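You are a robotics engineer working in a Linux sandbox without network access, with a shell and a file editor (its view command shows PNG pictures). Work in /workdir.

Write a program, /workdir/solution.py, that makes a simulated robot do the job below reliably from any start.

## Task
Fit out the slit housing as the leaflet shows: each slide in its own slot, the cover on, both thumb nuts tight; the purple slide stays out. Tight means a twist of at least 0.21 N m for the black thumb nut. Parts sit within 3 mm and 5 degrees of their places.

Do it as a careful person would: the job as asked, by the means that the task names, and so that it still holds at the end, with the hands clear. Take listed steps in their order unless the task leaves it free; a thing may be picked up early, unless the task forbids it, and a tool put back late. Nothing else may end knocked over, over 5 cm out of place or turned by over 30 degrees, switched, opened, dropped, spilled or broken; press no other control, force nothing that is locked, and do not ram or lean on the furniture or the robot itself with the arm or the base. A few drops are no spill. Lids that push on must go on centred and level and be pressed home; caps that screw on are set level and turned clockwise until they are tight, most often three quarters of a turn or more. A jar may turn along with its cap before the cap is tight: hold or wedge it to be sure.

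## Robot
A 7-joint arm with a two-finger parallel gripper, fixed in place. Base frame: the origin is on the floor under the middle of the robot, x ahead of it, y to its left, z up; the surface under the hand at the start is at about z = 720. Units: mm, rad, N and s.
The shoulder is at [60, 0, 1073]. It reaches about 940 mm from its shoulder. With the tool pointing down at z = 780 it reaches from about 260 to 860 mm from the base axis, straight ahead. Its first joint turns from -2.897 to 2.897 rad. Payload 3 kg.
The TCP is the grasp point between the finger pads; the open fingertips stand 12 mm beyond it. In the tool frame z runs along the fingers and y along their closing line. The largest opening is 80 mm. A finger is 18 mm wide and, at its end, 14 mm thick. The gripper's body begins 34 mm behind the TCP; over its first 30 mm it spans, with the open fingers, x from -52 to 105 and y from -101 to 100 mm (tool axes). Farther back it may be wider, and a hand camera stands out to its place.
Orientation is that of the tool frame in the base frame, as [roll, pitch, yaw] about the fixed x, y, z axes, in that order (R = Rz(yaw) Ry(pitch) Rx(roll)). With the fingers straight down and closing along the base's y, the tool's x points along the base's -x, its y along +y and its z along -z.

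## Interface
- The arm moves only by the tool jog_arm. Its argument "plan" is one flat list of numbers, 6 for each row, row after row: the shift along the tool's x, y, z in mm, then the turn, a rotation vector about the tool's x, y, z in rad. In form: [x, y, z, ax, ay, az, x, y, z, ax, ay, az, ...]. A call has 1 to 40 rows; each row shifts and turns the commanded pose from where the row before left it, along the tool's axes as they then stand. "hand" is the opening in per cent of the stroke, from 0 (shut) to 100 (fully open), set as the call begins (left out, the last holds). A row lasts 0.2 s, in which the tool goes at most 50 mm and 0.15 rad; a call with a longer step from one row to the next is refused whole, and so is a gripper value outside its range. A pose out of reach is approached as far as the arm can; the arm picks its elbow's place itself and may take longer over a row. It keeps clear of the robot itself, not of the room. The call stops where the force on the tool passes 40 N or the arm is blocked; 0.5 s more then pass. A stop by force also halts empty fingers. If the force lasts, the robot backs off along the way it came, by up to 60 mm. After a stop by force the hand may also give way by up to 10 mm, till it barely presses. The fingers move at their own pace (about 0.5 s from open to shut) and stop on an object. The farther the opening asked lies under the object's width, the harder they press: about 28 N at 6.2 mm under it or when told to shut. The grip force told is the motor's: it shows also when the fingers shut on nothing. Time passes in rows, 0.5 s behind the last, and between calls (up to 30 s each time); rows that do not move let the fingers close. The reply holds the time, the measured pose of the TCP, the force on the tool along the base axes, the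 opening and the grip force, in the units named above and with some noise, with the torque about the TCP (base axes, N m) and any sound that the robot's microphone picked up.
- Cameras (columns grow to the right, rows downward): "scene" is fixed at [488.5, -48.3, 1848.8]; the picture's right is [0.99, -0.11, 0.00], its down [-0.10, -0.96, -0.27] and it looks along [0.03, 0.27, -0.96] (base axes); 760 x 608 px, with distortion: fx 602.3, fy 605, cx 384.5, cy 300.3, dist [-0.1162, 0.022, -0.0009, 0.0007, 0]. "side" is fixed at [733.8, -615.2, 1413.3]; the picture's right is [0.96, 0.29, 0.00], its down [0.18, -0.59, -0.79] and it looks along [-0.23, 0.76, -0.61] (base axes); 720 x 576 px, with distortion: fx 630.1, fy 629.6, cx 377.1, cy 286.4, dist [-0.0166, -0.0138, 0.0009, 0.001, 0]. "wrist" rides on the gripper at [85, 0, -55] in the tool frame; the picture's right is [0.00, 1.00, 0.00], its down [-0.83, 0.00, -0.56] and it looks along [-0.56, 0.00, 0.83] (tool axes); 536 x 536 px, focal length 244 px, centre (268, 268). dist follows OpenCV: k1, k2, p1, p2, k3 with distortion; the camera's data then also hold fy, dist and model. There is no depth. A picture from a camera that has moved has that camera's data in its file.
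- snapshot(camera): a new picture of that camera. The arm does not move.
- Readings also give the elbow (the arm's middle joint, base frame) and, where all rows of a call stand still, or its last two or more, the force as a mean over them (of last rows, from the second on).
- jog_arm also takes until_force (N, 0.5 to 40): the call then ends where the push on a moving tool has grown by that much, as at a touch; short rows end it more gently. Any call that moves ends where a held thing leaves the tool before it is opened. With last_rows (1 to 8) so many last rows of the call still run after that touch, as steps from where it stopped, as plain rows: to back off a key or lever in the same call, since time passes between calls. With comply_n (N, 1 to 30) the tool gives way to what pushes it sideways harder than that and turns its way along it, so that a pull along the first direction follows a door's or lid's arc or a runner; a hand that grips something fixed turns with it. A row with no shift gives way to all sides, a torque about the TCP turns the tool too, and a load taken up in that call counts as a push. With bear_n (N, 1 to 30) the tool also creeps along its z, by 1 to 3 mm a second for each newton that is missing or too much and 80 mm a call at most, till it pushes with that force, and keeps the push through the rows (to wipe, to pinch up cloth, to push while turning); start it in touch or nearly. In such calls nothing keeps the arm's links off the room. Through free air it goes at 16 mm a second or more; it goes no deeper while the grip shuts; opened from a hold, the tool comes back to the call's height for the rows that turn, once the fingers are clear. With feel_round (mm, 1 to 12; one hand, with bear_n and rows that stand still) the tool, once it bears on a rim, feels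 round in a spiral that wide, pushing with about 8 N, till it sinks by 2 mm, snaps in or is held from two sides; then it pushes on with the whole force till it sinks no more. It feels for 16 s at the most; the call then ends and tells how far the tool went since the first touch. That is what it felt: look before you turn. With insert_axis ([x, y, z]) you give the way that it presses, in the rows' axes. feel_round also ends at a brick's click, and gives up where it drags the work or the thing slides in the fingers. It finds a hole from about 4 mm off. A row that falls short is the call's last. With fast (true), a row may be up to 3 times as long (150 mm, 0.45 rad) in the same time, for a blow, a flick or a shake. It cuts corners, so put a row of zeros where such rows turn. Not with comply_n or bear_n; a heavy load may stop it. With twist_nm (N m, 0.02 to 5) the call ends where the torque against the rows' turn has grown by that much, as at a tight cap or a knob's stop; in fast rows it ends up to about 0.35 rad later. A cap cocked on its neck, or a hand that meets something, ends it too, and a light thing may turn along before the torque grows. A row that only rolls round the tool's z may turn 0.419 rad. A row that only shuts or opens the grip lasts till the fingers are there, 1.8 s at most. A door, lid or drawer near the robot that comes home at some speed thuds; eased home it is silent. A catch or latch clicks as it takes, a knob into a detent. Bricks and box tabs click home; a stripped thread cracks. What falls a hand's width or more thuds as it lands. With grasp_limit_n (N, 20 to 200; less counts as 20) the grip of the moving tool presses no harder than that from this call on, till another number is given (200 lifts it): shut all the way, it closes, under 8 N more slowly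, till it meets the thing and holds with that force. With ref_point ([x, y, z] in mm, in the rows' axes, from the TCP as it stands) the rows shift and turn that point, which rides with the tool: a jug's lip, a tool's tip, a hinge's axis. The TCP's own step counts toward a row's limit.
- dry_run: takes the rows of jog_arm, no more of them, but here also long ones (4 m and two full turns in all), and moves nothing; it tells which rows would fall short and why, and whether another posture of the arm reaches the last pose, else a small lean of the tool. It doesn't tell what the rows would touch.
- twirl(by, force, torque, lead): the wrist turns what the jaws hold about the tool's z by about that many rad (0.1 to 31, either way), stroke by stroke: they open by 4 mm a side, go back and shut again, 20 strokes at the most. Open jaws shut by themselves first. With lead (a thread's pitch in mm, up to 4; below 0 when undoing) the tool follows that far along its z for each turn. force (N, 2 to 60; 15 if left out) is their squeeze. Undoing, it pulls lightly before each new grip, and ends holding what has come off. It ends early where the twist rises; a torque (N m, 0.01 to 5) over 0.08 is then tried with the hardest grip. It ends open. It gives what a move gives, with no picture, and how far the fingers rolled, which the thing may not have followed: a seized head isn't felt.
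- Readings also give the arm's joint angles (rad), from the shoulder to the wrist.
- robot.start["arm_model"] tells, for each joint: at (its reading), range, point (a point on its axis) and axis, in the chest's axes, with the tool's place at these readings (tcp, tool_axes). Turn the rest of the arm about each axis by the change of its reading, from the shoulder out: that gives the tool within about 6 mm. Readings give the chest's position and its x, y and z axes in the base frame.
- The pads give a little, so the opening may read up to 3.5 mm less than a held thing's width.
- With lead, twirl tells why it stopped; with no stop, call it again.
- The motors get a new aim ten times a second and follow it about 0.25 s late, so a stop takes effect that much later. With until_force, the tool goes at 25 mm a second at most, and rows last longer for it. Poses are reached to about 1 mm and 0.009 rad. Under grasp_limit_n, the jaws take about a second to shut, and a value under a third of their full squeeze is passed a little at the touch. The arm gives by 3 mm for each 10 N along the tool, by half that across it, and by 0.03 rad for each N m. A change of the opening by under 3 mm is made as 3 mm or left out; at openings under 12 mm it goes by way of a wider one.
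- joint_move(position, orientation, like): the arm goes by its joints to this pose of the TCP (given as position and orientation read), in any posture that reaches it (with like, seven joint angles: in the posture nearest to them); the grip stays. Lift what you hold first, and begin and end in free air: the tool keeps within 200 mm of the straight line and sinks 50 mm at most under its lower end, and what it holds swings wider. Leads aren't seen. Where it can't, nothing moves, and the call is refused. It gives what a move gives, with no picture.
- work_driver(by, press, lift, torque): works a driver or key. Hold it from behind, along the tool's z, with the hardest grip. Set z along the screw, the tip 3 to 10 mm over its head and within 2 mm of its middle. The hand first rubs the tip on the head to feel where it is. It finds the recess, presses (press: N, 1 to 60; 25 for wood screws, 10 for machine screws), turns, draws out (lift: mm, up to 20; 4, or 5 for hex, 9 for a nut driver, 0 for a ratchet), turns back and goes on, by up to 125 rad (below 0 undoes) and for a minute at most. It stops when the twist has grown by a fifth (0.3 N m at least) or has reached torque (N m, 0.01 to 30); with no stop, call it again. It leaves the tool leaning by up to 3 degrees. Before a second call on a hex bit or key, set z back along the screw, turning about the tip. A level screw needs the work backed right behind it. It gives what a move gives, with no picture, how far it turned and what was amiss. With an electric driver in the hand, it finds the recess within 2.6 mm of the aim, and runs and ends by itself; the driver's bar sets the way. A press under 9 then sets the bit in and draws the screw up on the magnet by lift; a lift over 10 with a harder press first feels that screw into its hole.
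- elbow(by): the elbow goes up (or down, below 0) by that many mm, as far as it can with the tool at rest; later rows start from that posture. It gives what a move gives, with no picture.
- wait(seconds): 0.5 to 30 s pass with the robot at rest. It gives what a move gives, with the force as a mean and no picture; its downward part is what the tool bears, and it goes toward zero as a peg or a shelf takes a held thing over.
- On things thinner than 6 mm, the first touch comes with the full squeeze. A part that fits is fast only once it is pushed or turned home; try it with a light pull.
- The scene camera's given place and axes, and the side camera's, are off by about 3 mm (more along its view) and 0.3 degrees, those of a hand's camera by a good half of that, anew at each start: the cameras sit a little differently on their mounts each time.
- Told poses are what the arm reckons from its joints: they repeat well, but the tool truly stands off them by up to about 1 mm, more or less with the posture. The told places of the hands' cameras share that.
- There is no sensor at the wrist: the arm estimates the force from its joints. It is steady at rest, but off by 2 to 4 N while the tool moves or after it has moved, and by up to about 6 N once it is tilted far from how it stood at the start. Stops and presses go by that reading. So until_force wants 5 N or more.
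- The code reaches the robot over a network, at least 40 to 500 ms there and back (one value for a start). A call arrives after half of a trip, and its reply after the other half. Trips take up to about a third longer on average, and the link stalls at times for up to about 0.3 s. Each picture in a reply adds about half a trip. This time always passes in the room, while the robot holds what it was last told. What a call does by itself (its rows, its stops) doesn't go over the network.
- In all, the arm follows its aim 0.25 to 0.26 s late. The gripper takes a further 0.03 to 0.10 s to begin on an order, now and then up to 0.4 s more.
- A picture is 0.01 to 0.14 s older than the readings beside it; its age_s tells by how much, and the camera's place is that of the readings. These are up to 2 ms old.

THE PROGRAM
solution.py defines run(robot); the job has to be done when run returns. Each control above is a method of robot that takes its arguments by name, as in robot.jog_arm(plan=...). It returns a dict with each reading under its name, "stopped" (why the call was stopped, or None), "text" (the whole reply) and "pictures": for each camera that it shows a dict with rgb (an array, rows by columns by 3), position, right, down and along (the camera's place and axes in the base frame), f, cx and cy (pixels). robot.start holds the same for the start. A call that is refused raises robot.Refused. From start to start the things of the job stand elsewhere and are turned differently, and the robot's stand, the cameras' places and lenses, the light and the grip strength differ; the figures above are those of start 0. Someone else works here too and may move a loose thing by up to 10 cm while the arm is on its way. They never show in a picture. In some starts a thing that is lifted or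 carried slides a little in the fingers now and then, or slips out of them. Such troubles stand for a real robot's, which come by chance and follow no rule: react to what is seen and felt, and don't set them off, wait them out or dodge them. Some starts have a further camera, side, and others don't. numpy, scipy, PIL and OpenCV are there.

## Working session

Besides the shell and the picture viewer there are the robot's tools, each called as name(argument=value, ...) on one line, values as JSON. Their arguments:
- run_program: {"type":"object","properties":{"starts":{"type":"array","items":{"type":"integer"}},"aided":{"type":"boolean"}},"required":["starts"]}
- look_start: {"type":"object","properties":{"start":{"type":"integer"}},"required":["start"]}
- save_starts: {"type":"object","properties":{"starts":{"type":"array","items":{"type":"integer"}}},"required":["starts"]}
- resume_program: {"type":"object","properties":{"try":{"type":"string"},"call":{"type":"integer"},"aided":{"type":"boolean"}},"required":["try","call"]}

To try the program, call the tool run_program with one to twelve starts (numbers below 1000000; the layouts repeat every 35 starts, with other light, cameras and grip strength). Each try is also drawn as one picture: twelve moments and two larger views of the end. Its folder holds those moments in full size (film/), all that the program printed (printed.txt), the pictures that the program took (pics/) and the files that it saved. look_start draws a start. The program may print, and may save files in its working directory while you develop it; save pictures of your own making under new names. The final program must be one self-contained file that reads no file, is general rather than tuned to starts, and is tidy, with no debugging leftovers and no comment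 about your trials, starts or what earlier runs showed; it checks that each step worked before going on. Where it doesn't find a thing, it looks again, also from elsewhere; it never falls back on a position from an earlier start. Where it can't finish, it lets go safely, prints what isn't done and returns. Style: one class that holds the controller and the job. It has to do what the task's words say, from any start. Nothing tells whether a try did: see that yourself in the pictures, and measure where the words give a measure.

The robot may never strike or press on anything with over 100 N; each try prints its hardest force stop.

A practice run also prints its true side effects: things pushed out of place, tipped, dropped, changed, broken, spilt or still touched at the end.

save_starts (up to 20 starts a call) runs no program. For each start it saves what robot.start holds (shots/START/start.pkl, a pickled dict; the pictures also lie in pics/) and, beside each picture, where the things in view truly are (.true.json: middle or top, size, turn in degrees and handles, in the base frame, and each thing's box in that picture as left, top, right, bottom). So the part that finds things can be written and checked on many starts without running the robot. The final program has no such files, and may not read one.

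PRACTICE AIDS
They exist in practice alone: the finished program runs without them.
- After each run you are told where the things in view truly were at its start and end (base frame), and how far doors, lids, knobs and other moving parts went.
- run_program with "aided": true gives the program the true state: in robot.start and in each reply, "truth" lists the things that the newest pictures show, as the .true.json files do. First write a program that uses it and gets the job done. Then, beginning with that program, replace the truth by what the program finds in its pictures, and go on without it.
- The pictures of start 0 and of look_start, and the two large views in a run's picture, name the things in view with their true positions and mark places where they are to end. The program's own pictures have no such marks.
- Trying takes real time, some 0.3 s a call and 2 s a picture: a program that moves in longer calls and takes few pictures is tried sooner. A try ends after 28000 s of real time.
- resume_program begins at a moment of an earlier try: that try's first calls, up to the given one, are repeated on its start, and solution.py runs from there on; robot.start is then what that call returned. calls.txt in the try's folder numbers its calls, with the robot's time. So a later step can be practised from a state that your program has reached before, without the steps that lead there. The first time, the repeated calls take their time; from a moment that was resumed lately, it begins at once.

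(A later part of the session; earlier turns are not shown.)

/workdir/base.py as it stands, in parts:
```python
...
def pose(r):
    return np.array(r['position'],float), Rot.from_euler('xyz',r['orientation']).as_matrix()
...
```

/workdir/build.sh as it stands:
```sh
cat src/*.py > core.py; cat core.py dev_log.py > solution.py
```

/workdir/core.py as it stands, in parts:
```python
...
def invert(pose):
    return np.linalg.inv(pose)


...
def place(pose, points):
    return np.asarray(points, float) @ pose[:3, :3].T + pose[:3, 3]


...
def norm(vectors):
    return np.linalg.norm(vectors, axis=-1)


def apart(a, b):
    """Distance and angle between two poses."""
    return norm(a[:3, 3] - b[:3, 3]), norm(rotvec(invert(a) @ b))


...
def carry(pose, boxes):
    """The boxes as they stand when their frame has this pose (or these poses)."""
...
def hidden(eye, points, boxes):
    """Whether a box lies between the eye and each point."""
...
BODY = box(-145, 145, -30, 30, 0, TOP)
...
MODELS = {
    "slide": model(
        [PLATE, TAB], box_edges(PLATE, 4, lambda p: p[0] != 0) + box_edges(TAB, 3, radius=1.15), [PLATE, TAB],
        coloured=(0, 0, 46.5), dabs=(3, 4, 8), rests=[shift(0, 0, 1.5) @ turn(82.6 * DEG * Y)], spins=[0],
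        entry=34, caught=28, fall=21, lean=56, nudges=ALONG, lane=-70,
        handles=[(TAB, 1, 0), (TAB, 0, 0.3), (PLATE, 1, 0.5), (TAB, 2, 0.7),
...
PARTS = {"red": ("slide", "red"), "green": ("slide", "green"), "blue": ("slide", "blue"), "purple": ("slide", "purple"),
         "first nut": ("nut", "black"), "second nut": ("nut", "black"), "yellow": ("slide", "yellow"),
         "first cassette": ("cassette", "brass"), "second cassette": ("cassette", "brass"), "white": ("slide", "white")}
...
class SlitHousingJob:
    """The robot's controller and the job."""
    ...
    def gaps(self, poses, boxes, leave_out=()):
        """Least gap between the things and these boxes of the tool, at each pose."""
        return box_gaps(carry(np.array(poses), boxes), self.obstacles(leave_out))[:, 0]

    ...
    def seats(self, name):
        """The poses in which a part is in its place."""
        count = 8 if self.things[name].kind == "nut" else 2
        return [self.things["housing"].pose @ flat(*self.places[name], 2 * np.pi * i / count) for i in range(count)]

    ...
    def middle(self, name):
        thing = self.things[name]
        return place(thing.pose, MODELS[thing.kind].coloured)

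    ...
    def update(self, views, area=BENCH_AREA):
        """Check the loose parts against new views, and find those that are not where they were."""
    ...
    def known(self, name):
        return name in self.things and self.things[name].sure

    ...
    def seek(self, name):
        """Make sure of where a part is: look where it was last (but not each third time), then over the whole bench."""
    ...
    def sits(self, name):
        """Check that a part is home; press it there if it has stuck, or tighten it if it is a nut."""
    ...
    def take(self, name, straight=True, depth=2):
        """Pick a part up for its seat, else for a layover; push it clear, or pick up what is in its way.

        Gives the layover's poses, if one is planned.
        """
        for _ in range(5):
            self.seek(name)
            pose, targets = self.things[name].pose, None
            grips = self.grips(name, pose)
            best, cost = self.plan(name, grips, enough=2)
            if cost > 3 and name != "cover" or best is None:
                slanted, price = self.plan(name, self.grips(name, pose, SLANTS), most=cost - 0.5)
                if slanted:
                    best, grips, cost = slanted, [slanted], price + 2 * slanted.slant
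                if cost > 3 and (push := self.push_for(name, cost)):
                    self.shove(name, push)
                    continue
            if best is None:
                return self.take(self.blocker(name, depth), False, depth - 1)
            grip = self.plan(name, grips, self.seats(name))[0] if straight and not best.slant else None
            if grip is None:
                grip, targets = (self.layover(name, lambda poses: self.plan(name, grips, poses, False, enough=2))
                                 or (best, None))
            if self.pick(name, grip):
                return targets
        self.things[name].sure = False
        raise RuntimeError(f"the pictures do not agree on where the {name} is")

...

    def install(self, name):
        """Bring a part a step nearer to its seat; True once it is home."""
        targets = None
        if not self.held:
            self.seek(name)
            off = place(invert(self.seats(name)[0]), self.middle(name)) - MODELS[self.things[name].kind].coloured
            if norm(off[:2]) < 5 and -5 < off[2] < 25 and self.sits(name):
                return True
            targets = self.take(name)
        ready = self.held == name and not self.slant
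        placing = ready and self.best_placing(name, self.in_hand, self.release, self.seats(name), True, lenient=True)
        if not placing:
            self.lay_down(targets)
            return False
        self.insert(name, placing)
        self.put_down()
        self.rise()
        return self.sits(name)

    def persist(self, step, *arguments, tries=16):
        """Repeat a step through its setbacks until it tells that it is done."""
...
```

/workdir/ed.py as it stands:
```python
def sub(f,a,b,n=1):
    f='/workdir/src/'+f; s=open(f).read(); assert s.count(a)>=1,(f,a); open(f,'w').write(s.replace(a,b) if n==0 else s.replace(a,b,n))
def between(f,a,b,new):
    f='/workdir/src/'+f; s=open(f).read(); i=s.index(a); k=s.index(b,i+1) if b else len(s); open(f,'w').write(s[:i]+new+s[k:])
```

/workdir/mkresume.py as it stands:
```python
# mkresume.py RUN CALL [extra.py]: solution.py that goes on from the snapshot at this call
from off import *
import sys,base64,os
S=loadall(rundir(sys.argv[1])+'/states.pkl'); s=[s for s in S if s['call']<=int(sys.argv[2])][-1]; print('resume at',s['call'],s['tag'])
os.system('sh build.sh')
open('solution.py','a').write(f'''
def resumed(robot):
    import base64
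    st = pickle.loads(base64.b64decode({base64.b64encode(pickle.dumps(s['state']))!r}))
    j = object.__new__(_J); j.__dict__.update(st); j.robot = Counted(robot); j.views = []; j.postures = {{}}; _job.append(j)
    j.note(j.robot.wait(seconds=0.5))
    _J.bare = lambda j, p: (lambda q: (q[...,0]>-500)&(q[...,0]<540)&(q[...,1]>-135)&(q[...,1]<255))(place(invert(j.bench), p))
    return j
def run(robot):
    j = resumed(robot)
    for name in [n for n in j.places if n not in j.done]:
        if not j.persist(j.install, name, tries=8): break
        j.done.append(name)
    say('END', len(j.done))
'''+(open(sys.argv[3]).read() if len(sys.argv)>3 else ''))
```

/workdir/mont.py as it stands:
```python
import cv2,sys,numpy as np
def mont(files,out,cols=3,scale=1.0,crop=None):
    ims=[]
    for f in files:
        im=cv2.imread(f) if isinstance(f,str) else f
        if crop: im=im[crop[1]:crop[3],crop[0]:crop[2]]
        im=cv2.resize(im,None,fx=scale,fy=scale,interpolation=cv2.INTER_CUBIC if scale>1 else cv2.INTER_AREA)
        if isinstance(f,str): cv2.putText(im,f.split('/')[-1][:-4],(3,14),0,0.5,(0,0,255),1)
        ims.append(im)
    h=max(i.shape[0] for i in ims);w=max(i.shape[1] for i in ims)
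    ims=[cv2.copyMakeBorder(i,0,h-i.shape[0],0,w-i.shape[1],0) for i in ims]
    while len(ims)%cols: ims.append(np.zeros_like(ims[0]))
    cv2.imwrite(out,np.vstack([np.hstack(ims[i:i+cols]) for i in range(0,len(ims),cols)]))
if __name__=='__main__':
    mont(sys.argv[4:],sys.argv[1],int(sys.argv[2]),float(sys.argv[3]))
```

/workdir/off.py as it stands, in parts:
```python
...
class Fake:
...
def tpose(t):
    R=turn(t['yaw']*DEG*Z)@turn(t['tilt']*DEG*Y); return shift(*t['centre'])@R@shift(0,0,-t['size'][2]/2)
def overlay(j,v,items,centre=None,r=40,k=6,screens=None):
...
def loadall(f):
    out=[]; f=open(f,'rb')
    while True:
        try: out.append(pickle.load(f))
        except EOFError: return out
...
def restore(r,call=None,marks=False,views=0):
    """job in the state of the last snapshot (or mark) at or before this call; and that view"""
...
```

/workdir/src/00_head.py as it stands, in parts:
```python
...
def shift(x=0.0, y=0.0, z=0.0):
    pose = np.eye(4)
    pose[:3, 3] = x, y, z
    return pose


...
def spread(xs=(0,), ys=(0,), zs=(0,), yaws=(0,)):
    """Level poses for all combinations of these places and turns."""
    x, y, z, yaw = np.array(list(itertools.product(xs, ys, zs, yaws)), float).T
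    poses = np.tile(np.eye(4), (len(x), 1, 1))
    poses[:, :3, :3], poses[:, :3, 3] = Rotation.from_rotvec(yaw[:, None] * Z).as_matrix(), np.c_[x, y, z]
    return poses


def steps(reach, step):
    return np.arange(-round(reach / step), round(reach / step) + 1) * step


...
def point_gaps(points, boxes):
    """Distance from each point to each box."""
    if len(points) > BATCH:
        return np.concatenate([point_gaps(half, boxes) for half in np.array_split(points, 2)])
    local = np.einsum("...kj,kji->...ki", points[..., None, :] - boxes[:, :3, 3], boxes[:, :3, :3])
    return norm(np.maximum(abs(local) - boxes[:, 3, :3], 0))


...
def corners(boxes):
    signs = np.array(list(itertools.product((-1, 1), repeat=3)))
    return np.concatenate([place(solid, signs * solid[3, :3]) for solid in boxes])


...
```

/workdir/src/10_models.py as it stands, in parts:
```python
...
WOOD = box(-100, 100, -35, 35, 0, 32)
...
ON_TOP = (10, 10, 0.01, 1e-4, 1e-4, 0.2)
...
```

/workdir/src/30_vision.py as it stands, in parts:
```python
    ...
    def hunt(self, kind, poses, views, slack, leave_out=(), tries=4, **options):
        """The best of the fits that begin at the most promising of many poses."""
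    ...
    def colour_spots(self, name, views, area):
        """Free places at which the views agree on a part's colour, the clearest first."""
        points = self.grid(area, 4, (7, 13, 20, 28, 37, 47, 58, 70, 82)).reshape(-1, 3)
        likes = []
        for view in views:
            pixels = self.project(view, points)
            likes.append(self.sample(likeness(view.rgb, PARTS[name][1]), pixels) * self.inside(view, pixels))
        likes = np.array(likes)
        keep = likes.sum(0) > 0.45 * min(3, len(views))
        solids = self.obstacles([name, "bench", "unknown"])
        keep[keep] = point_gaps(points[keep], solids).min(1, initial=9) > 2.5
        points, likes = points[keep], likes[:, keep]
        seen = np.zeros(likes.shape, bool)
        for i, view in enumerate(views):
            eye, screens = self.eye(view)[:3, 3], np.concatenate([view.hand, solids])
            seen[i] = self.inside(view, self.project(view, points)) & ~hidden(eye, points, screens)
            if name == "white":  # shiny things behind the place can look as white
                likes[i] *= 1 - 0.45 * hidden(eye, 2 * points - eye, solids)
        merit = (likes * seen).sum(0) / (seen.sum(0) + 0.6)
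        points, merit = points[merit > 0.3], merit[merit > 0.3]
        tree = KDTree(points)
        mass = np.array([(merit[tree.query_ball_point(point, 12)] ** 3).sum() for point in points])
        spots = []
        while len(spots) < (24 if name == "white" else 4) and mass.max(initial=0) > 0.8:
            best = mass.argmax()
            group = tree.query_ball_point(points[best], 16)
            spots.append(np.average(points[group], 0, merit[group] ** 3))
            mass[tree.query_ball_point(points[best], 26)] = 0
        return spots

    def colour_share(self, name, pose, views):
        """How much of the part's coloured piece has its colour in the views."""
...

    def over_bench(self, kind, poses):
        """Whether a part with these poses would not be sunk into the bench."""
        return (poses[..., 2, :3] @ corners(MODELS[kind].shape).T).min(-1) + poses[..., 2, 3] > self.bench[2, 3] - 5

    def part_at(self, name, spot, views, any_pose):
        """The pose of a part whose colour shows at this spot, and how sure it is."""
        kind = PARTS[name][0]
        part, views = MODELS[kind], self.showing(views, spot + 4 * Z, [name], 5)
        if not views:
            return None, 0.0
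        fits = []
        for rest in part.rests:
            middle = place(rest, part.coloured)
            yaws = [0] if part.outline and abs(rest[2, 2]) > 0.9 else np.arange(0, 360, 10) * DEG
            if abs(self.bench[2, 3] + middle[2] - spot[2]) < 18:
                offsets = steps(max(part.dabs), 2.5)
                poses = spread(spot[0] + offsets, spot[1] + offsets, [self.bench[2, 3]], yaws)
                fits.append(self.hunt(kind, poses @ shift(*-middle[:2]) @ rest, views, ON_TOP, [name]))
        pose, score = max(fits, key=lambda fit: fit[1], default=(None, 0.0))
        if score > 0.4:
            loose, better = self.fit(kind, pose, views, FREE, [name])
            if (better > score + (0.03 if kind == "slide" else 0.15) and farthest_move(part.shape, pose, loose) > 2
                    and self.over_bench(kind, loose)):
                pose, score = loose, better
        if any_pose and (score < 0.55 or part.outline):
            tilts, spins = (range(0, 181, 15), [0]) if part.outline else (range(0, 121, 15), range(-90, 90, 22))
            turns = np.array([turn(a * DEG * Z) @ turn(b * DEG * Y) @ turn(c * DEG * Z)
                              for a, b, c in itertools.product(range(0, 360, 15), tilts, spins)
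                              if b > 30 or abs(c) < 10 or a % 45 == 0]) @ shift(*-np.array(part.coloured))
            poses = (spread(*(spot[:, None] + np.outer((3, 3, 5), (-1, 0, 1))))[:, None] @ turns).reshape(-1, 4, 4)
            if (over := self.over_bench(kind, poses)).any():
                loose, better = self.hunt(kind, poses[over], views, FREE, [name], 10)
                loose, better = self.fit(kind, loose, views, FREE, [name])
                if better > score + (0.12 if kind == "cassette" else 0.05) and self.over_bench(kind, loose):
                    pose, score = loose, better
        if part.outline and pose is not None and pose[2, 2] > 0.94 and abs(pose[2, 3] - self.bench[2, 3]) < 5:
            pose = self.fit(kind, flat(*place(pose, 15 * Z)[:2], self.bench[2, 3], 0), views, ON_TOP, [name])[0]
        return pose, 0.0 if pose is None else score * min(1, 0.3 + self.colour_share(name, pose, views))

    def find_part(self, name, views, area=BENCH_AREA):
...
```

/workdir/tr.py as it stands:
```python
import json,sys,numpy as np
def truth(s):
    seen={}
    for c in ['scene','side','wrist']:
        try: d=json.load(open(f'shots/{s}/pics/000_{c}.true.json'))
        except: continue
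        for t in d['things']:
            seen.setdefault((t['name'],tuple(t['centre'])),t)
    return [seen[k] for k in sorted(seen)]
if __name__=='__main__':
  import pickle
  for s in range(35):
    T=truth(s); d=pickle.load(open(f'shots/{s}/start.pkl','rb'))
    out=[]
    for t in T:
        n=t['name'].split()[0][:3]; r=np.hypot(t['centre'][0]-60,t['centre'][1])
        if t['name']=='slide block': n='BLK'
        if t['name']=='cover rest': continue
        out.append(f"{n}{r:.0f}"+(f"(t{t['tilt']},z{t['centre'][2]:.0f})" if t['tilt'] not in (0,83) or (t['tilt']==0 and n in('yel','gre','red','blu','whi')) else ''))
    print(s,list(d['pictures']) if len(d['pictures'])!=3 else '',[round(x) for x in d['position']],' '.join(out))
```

View /workdir/v/a.png

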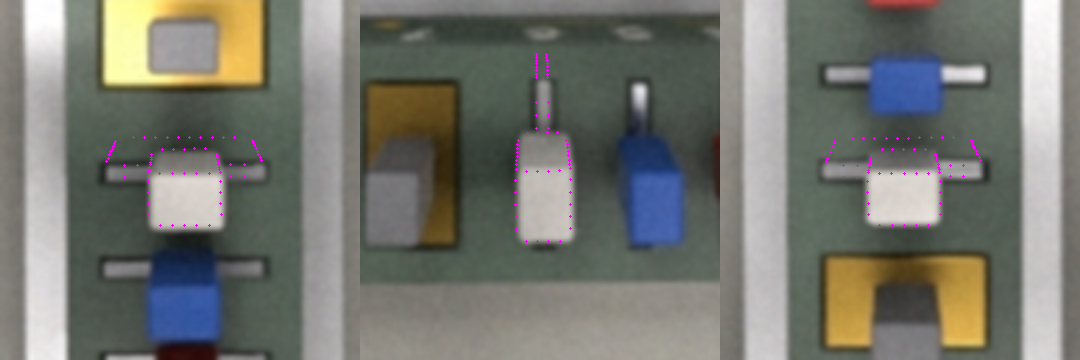

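```bash
cd /workdir && export OMP_NUM_THREADS=1 OPENBLAS_NUM_THREADS=1 && cp core.py core_059.py && cat > e.py <<'E'
from ed import *
sub('30_vision.py','''            if name == "white":  # shiny things behind the place can look as white
                likes[i] *= 1 - 0.45 * hidden(eye, 2 * points - eye, solids)
''','''            if name == "white":  # things behind the place can shine as white, but for the housing's dark body
                beyond = 2 * points - eye
                likes[i] *= 1 - 0.45 * (hidden(eye, beyond, solids) & ~hidden(eye, beyond, carry(self.bench, [BODY])))
''')
sub('30_vision.py','''    def part_at(self''','''    def borne(self, name, pose):
        """Whether a part with this pose would rest on something, and be sunk in nothing but a slot."""
        gap = self.gaps([pose], MODELS[PARTS[name][0]].shape, [name])[0]
        slotted = pose[2, 2] > 0.9 or abs(pose[:3, 0] @ self.bench[:3, 0]) > 0.9
        return gap < 8 and (gap > -10 or slotted)

    def part_at(self''')
sub('30_vision.py','''        return pose, 0.0 if pose is None else score * min(1, 0.3 + self.colour_share(name, pose, views))
''','''        if pose is None or not self.borne(name, pose):
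            return None, 0.0
        return pose, score * min(1, 0.3 + self.colour_share(name, pose, views))
''')
sub('70_job.py','''    def install(self, name):''','''    def at_seat(self, name, margin):
        """Whether a part was last known to be in its seat or just over it."""
        if name not in self.things:
            return False
        off = place(invert(self.seats(name)[0]), self.middle(name)) - MODELS[self.things[name].kind].coloured
        return norm(off[:2]) < margin and -margin < off[2] < 5 * margin

    def install(self, name):''')
between('70_job.py','''            self.seek(name)
            off =''','''            targets = self.take(name)''','''            if not self.known(name) and self.at_seat(name, 25) and self.sits(name):  # it may have fallen home
                return True
            self.seek(name)
            if self.at_seat(name, 5) and self.sits(name):
                return True
''')
E
python3 e.py; sh build.sh; cat > t44.py <<'E'
# every part that was then lifted must count as borne; and white must be found as before
from off import *
import sys,time
for d in sorted(glob.glob(sys.argv[1])):
    r=d[5:]; S=loadall(d+'/states.pkl'); out=[]
    j=SlitHousingJob(Fake(int(r.split('start')[1])%35))
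    for a,b in zip(S,S[1:]):
        n=b['state']['held']
        if 'confirm' in a['tag'] and n in PARTS:
            j.__dict__.update(a['state']); g=j.gaps([j.things[n].pose],j.things[n].shape,[n])[0]
            if not -6<g<4: out.append(f"{a['call']} {n} {g:.0f} {j.borne(n,j.things[n].pose)}")
    c=[m for m in loadall(d+'/marks.pkl') if m['step']=='make_room'][0]['call']
    j,v=restore(r,c,marks=True); out+=[f'{n} not borne' for n in PARTS if n in j.things and not j.borne(n,j.things[n].pose)]
    was=j.things.pop('white',None); p,s=j.find_part('white',j.views)
    if was is None or p is None or apart(p,was.pose)[0]>2: out.append(f'white differs {s:.2f}')
    if out: print(r,out)
E
(python3 t44.py 'runs/05[79]_*' > /tmp/o1 2>&1 &  python3 t44.py 'runs/04[01]_*' > /tmp/o2 2>&1; wait); cat /tmp/o1 /tmp/o2 | cut -c1-250; cat > t41.py <<'E'
from off import *
for c,n in ((420,3),(490,9),(499,3),(578,9)):
    j,V=restore('059_start83',c,views=n); j.things.pop('white',0)
    p,s=j.find_part('white',V); print(c,s,p is not None and (invert(j.bench)@p)[:3,2:].T)
E
python3 t41.py
```

```text
040_start50 ['295 red -36 True']
041_start59 ['116 yellow -11 False', 'yellow not borne']
420 0.527838002891709 [[-0.01  0.    1.  ]
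 [48.19 -0.57 17.4 ]]
490 0.4235689606930577 [[ 0.02  0.99  0.13]
 [74.78 -8.98  1.5 ]]
499 0.626744168107724 [[-0.01  0.01  1.  ]
 [48.22 -0.85 17.11]]
578 0.33624709148002674 [[ -0.99   0.04   0.13]
 [166.08  38.88   1.5 ]]
```

```bash
cd /workdir && export OMP_NUM_THREADS=1 OPENBLAS_NUM_THREADS=1 && cat > e.py <<'E'
from ed import *
between('30_vision.py','    def borne(self','    def part_at(self','''    def borne(self, name, pose):
        """Whether a part with this pose would rest on something, and reach into the housing only by a slot."""
        shape = MODELS[PARTS[name][0]].shape
        outside = point_gaps(carry(pose, shape)[:, :3, 3], carry(self.bench, [BODY])).all()
        return self.gaps([pose], shape, [name])[0] < 8 and (outside or abs(pose[:3, 0] @ self.bench[:3, 0]) > 0.7)

''')
E
python3 e.py; sh build.sh; (python3 t44.py 'runs/05[79]_*' > /tmp/o1 2>&1 &  python3 t44.py 'runs/04[01]_*' > /tmp/o2 2>&1; wait); cat /tmp/o1 /tmp/o2 | cut -c1-250; python3 t41.py;  python3 s.py 059 | sed -E 's/ t[0-9]+s?//g; s/:w[0-9]+//g' | grep -E "start85|start80" | cut -c1-900; sed -n '/missed the second nut/,+6p' runs/059_start85/dev.txt | cut -c1-120;  grep -B4 'missed the second nut' runs/059_start85/dev.txt | cut -c1-120; for d in runs/059_start*; do echo -n "$(grep -E 'sinks (True|False)' $d/dev.txt | sed -E 's/^\[[0-9]+\] +//; s/sinks (.)[a-z]+ (.*) \[[^[]*$/\1\2/; s/ //g' | tr '\n' ' ')"; done
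```

```text
040_start50 ['295 red -36 True']
041_start59 ['116 yellow -11 False', 'yellow not borne']
420 0.527838002891709 [[-0.01  0.    1.  ]
 [48.19 -0.57 17.4 ]]
490 0.3451328086416514 [[ -0.99   0.03   0.13]
 [166.01  39.03   1.5 ]]
499 0.626744168107724 [[-0.01  0.01  1.  ]
 [48.22 -0.85 17.11]]
578 0.33624709148002674 [[ -0.99   0.04   0.13]
 [166.08  38.88   1.5 ]]
059_start80 fcas> scas> yellL28>e greeL37S24v greeL43 [184 green is not where it was] greeL30>ex redv redL53>f blueL29 [307 blue SLIP] blueL30>ex whitL10v whitL38>f cove> [440 thud] [440 cover SLIP] coveL6> SITS0.51/0.54,1.0@486 fnut> R R snut> R R END 10 cpu 115s clock 1515s
059_start85 leaflet(40.8,85.1,-0.0)3 fcas> scas> yellL3v yellL38>f greeL28>e redL3 [220 red is not where it was] redL12v redL43>f blueL2v blueL43>f whitL9 [365 white is not where it was] whitL11v whitL38>f coveL25>fxx fnut> R R snut [605 fingers missed second nut] snut> R R END 10 cpu 140s clock 1599s
[605] SETBACK the fingers missed the second nut
[617]  find snut 0.79 (91.5,-95.1,-0.0) t0
[617]  looked round (156.5,-65.7,15.0)
[617] PICK snut (91.5,-95.1,29.0) w27 o41 lean0 cost0.6 slant0
[624]  confirm snut 0.72/0.72 moved 0.3 [-0.1  0.2 -0. ]
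[645]   lifted 31.2 26.6
[646]   grip 0.44/0.74 (-0.4,-0.1,-0.6|0.1,-0.0,-0.0) 
[594]   housing 0.49/0.49 (-0.3,0.3,0.1|-0.0,-0.0,-0.0)
[594]  SITS fnut 0.74/0.74 -0.4
[594] PICK snut (158.0,-66.9,23.0) w27 o41 lean0 cost0.4 slant0
[599]  confirm snut 0.72/0.72 moved 0.2 [-0.1  0.1 -0. ]
[605] SETBACK the fingers missed the second nut
T[0.0,0.0,-0.1] T[0.0,0.0,0.0] T[0.1,-0.1,-0.6] T[0.1,0.1,-0.6] T[0.0,0.0,0.0] T[0.0,-0.1,0.0] T[0.0,0.0,0.0] T[0.0,0.0,-0.1] T[0.0,0.0,0.0] T[0.0,0.0,0.0] T[-0.1,0.1,0.0] T[-0.1,-0.8,-0.4] T[0.0,0.0,0.0] T[-0.1,0.1,-0.3] T[0.0,0.0,0.0] T[1.0,0.1,-3.1] T[0.0,0.0,0.0] T[-0.2,-0.3,-0.1] T[0.0,0.0,0.0] T[0.0,0.0,0.0] T[0.0,0.0,0.0] T[0.0,0.0,0.0] 
```

```bash
cd /workdir && export OMP_NUM_THREADS=1 && grep -E "find yell" runs/041_start59/dev.txt; sed -n '/PICK yell/,/INSERT yell/p' runs/041_start59/dev.txt | cut -c1-120 | head -12; cat > t41.py <<'E'
from off import *
j,v=restore('041_start59',116); P=j.things['yellow'].pose; print((invert(j.bench)@P)[:3]); t=[t for t in truth(59%35) if 'yellow' in t['name']][0]; print((invert(j.bench)@tpose(t))[:3])
mont([overlay(j,v,[('slide',P)],place(P,30*Z),70,3)],'v/a.png',1)
E
python3 t41.py
```

```text
[31]  find yell 0.62 (30.2,4.2,4.3) t79
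[155]  find yell 0.64 (-0.6,-1.3,52.5) t85
[112] PICK yell (38.0,49.8,28.2) w16 o30 lean24 cost2.1 slant0
[116]  confirm yell 0.68/0.68 moved 1.6 [ 0.9 -1.1  0. ]
[125]   grip 0.14/0.28 (0.0,-0.1,0.0|0.1,0.0,-0.0) 
[125] INSERT yell lean55 cam-0.8 h8 cost1.7
[155] PICK yell (-47.4,-0.7,69.7) w16 o30 lean40 cost1.3 slant0
[161]  confirm yell 0.64/0.64 moved 0.2 [ 0.  -0.2  0. ]
[170]   grip 0.47/0.75 (0.5,-0.2,0.3|0.2,0.0,-0.1) 
[170] INSERT yell lean45 cam-0.7 h14 cost0.7
[[ 0.03 -0.99  0.17 30.2 ]
 [ 0.18  0.17  0.97  4.24]
 [-0.98 -0.    0.18  4.32]]
[[-0.01  1.   -0.03 40.5 ]
 [-0.28 -0.04 -0.96 93.55]
 [-0.96 -0.    0.28  3.12]]
```

View /workdir/v/a.png

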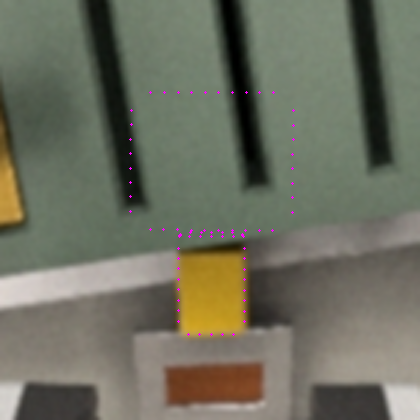

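```bash
cd /workdir && export OMP_NUM_THREADS=1 OPENBLAS_NUM_THREADS=1 && cat > e.py <<'E'
from ed import *
between('30_vision.py','    def over_bench(self','    def part_at(self','''    def unsunk(self, kind, poses):
        """Whether a part with these poses would be over the bench, and in the housing or the block only by a slot."""
        shape = MODELS[kind].shape
        free = (poses[..., 2, :3] @ corners(shape).T).min(-1) + poses[..., 2, 3] > self.bench[2, 3] - 5
        for name, solid in (("housing", BODY), ("block", WOOD)):
            local = invert(self.things[name].pose) @ poses @ shift(*shape[0][:3, 3])
            free &= (abs(local[..., :3, 3] - solid[:3, 3]) > solid[3, :3]).any(-1) | (abs(local[..., 0, 0]) > 0.7)
        return free

''')
sub('30_vision.py','self.over_bench(','self.unsunk(',0)
sub('30_vision.py','''            if abs(self.bench[2, 3] + middle[2] - spot[2]) < 18:
                offsets = steps(max(part.dabs), 2.5)
                poses = spread(spot[0] + offsets, spot[1] + offsets, [self.bench[2, 3]], yaws)
                fits.append(self.hunt(kind, poses @ shift(*-middle[:2]) @ rest, views, ON_TOP, [name]))
''','''            offsets = steps(max(part.dabs), 2.5)
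            poses = spread(spot[0] + offsets, spot[1] + offsets, [self.bench[2, 3]], yaws) @ shift(*-middle[:2]) @ rest
            if abs(self.bench[2, 3] + middle[2] - spot[2]) < 18 and (free := self.unsunk(kind, poses)).any():
                fits.append(self.hunt(kind, poses[free], views, ON_TOP, [name]))
''')
sub('30_vision.py','''            if (over := self.unsunk(kind, poses)).any():
                loose, better = self.hunt(kind, poses[over],''','''            if (free := self.unsunk(kind, poses)).any():
                loose, better = self.hunt(kind, poses[free],''')
sub('30_vision.py','''        if pose is None or not self.borne(name, pose):
''','''        if pose is None or self.gaps([pose], part.shape, [name])[0] > 8:  # a part must rest on something
''')
E
python3 e.py; sh build.sh; cat > t44.py <<'E'
# redo the first finding of all parts from the logged survey; report changes and errors against the truth
from off import *
import sys,time
for d in sorted(glob.glob(sys.argv[1])):
    r=d[5:]; out=[]; T=truth(int(r.split('start')[1])%35)
    c=[m for m in loadall(d+'/marks.pkl') if m['step']=='make_room'][0]['call']
    j,v=restore(r,c,marks=True); was={n:j.things.pop(n) for n in (*PARTS,'cover','rest') if n in j.things}; j.update(j.views)
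    for n in (*PARTS,'cover'):
        if n not in j.things: out.append(f'{n} missing'+' (as before)'*(n not in was)); continue
        t=j.things[n]; h=[0,0,{'nut':13,'cover':3}.get(t.kind,29.5)]; c=place(t.pose,h)
        err=lambda c:min([norm(c-x['centre']) for x in T if n.split()[-1] in x['name'] and 'rest' not in x['name']] or [0])
        old=min([place(w.pose,h) for m,w in was.items() if m.split()[-1]==n.split()[-1]] or [c*0],key=lambda o:norm(o-c))
        if norm(old-c)>2 or err(c)>5 or not t.sure: out.append(f'{n} err {err(old):.0f}->{err(c):.0f} {t.sure}')
    if out: print(r,out,flush=True)
E
(timeout 560 python3 t44.py 'runs/05[79]_*' > /tmp/o1 2>&1 &  timeout 560 python3 t44.py 'runs/04[01]_*' > /tmp/o2 2>&1; wait); cat /tmp/o1 /tmp/o2 | cut -c1-250
```

```text
059_start85 ['white err 35->35 True']
040_start47 ['second nut missing']
040_start49 ['second cassette err 1->1 False']
040_start55 ['yellow err 0->1 False']
041_start59 ['yellow err 33->2 True']
```

```bash
cd /workdir && export OMP_NUM_THREADS=1 && cat > /tmp/x.py <<'E'
def run(robot):
    j = resumed(robot)
    print(j.persist(j.install, 'white', tries=3))
E
python3 mkresume.py 059_start83 420 /tmp/x.py; grep "find whit" runs/059_start85/dev.txt; python3 - <<'E'
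from off import *
j,v=restore('059_start85',365); t=[t for t in truth(85%35) if 'white' in t['name']][0]; print((invert(j.bench)@tpose(t))[:3,2:].T,(invert(j.bench)@j.things['white'].pose)[:3,2:].T)
E
```

```text
resume at 420 look_from/look_round/seek/install/logged
[32]  find whit 0.49 (-187.9,33.7,1.5) t83
[376]  find whit 0.62 (-169.3,-56.9,7.5) t89
[[   0.98    0.17   -0.  ]
 [-204.5   -33.92    8.78]] [[   0.17   -0.98    0.13]
 [-187.87   33.72    1.5 ]]
```

resume_program(try="059_start83", call=420)

```text
start 83: the program ran to its end; ended at 629 s after 7 calls; force stops 0; side effects: none; picture: runs/060_start83/film.png
truly, at the start (base frame, mm): yellow attenuator slide middle [358.0, 356.0, 729.0], turned -69.0 degrees; green nickel filter slide middle [174.0, 572.0, 725.0], turned -148.0 degrees; red divergence slit slide middle [452.0, 227.0, 728.0], turned 45.0 degrees; blue beam mask slide middle [412.0, 448.0, 725.0], turned -65.0 degrees; white scatter slit slide middle [348.0, 277.0, 725.0], turned 8.0 degrees; brass foil cassette middle [435.0, 593.0, 749.0], turned -43.0 degrees; brass foil cassette middle [195.0, 434.0, 749.0], turned 18.0 degrees; slotted cover middle [813.0, 50.0, 737.0], turned 63.0 degrees; black thumb nut middle [646.0, 105.0, 733.0], turned 140.0 degrees; black thumb nut middle [555.0, 93.0, 733.0], turned -4.0 degrees
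truly, at the end (base frame, mm): yellow attenuator slide middle [479.0, 292.0, 766.0], turned 135.0 degrees; green nickel filter slide middle [495.0, 275.0, 766.0], turned 135.0 degrees; red divergence slit slide middle [512.0, 258.0, 766.0], turned 135.0 degrees; blue beam mask slide middle [530.0, 242.0, 766.0], turned 135.0 degrees; white scatter slit slide middle [546.0, 224.0, 766.0], turned 135.0 degrees; brass foil cassette middle [570.0, 201.0, 766.0], turned 135.0 degrees; brass foil cassette middle [456.0, 316.0, 766.0], turned -45.0 degrees; slotted cover middle [813.0, 50.0, 737.0], turned 63.0 degrees; black thumb nut middle [646.0, 105.0, 733.0], turned 140.0 degrees; black thumb nut middle [555.0, 93.0, 733.0], turned -4.0 degrees; leaflet middle [671.0, 374.0, 853.0], turned -45.0 degrees; cover rest middle [813.0, 50.0, 727.0], turned -27.0 degrees; slide block middle [297.0, 474.0, 736.0], turned -45.0 degrees; purple pinhole slide middle [286.0, 485.0, 759.0], turned -45.0 degrees
True
```

```bash
cd /workdir && sh build.sh && awk 'length>120' core.py; python3 -c "import solution"; df -h . | tail -1
```

```text
/dev/vda        252G  5.8G   76G   8% /
```

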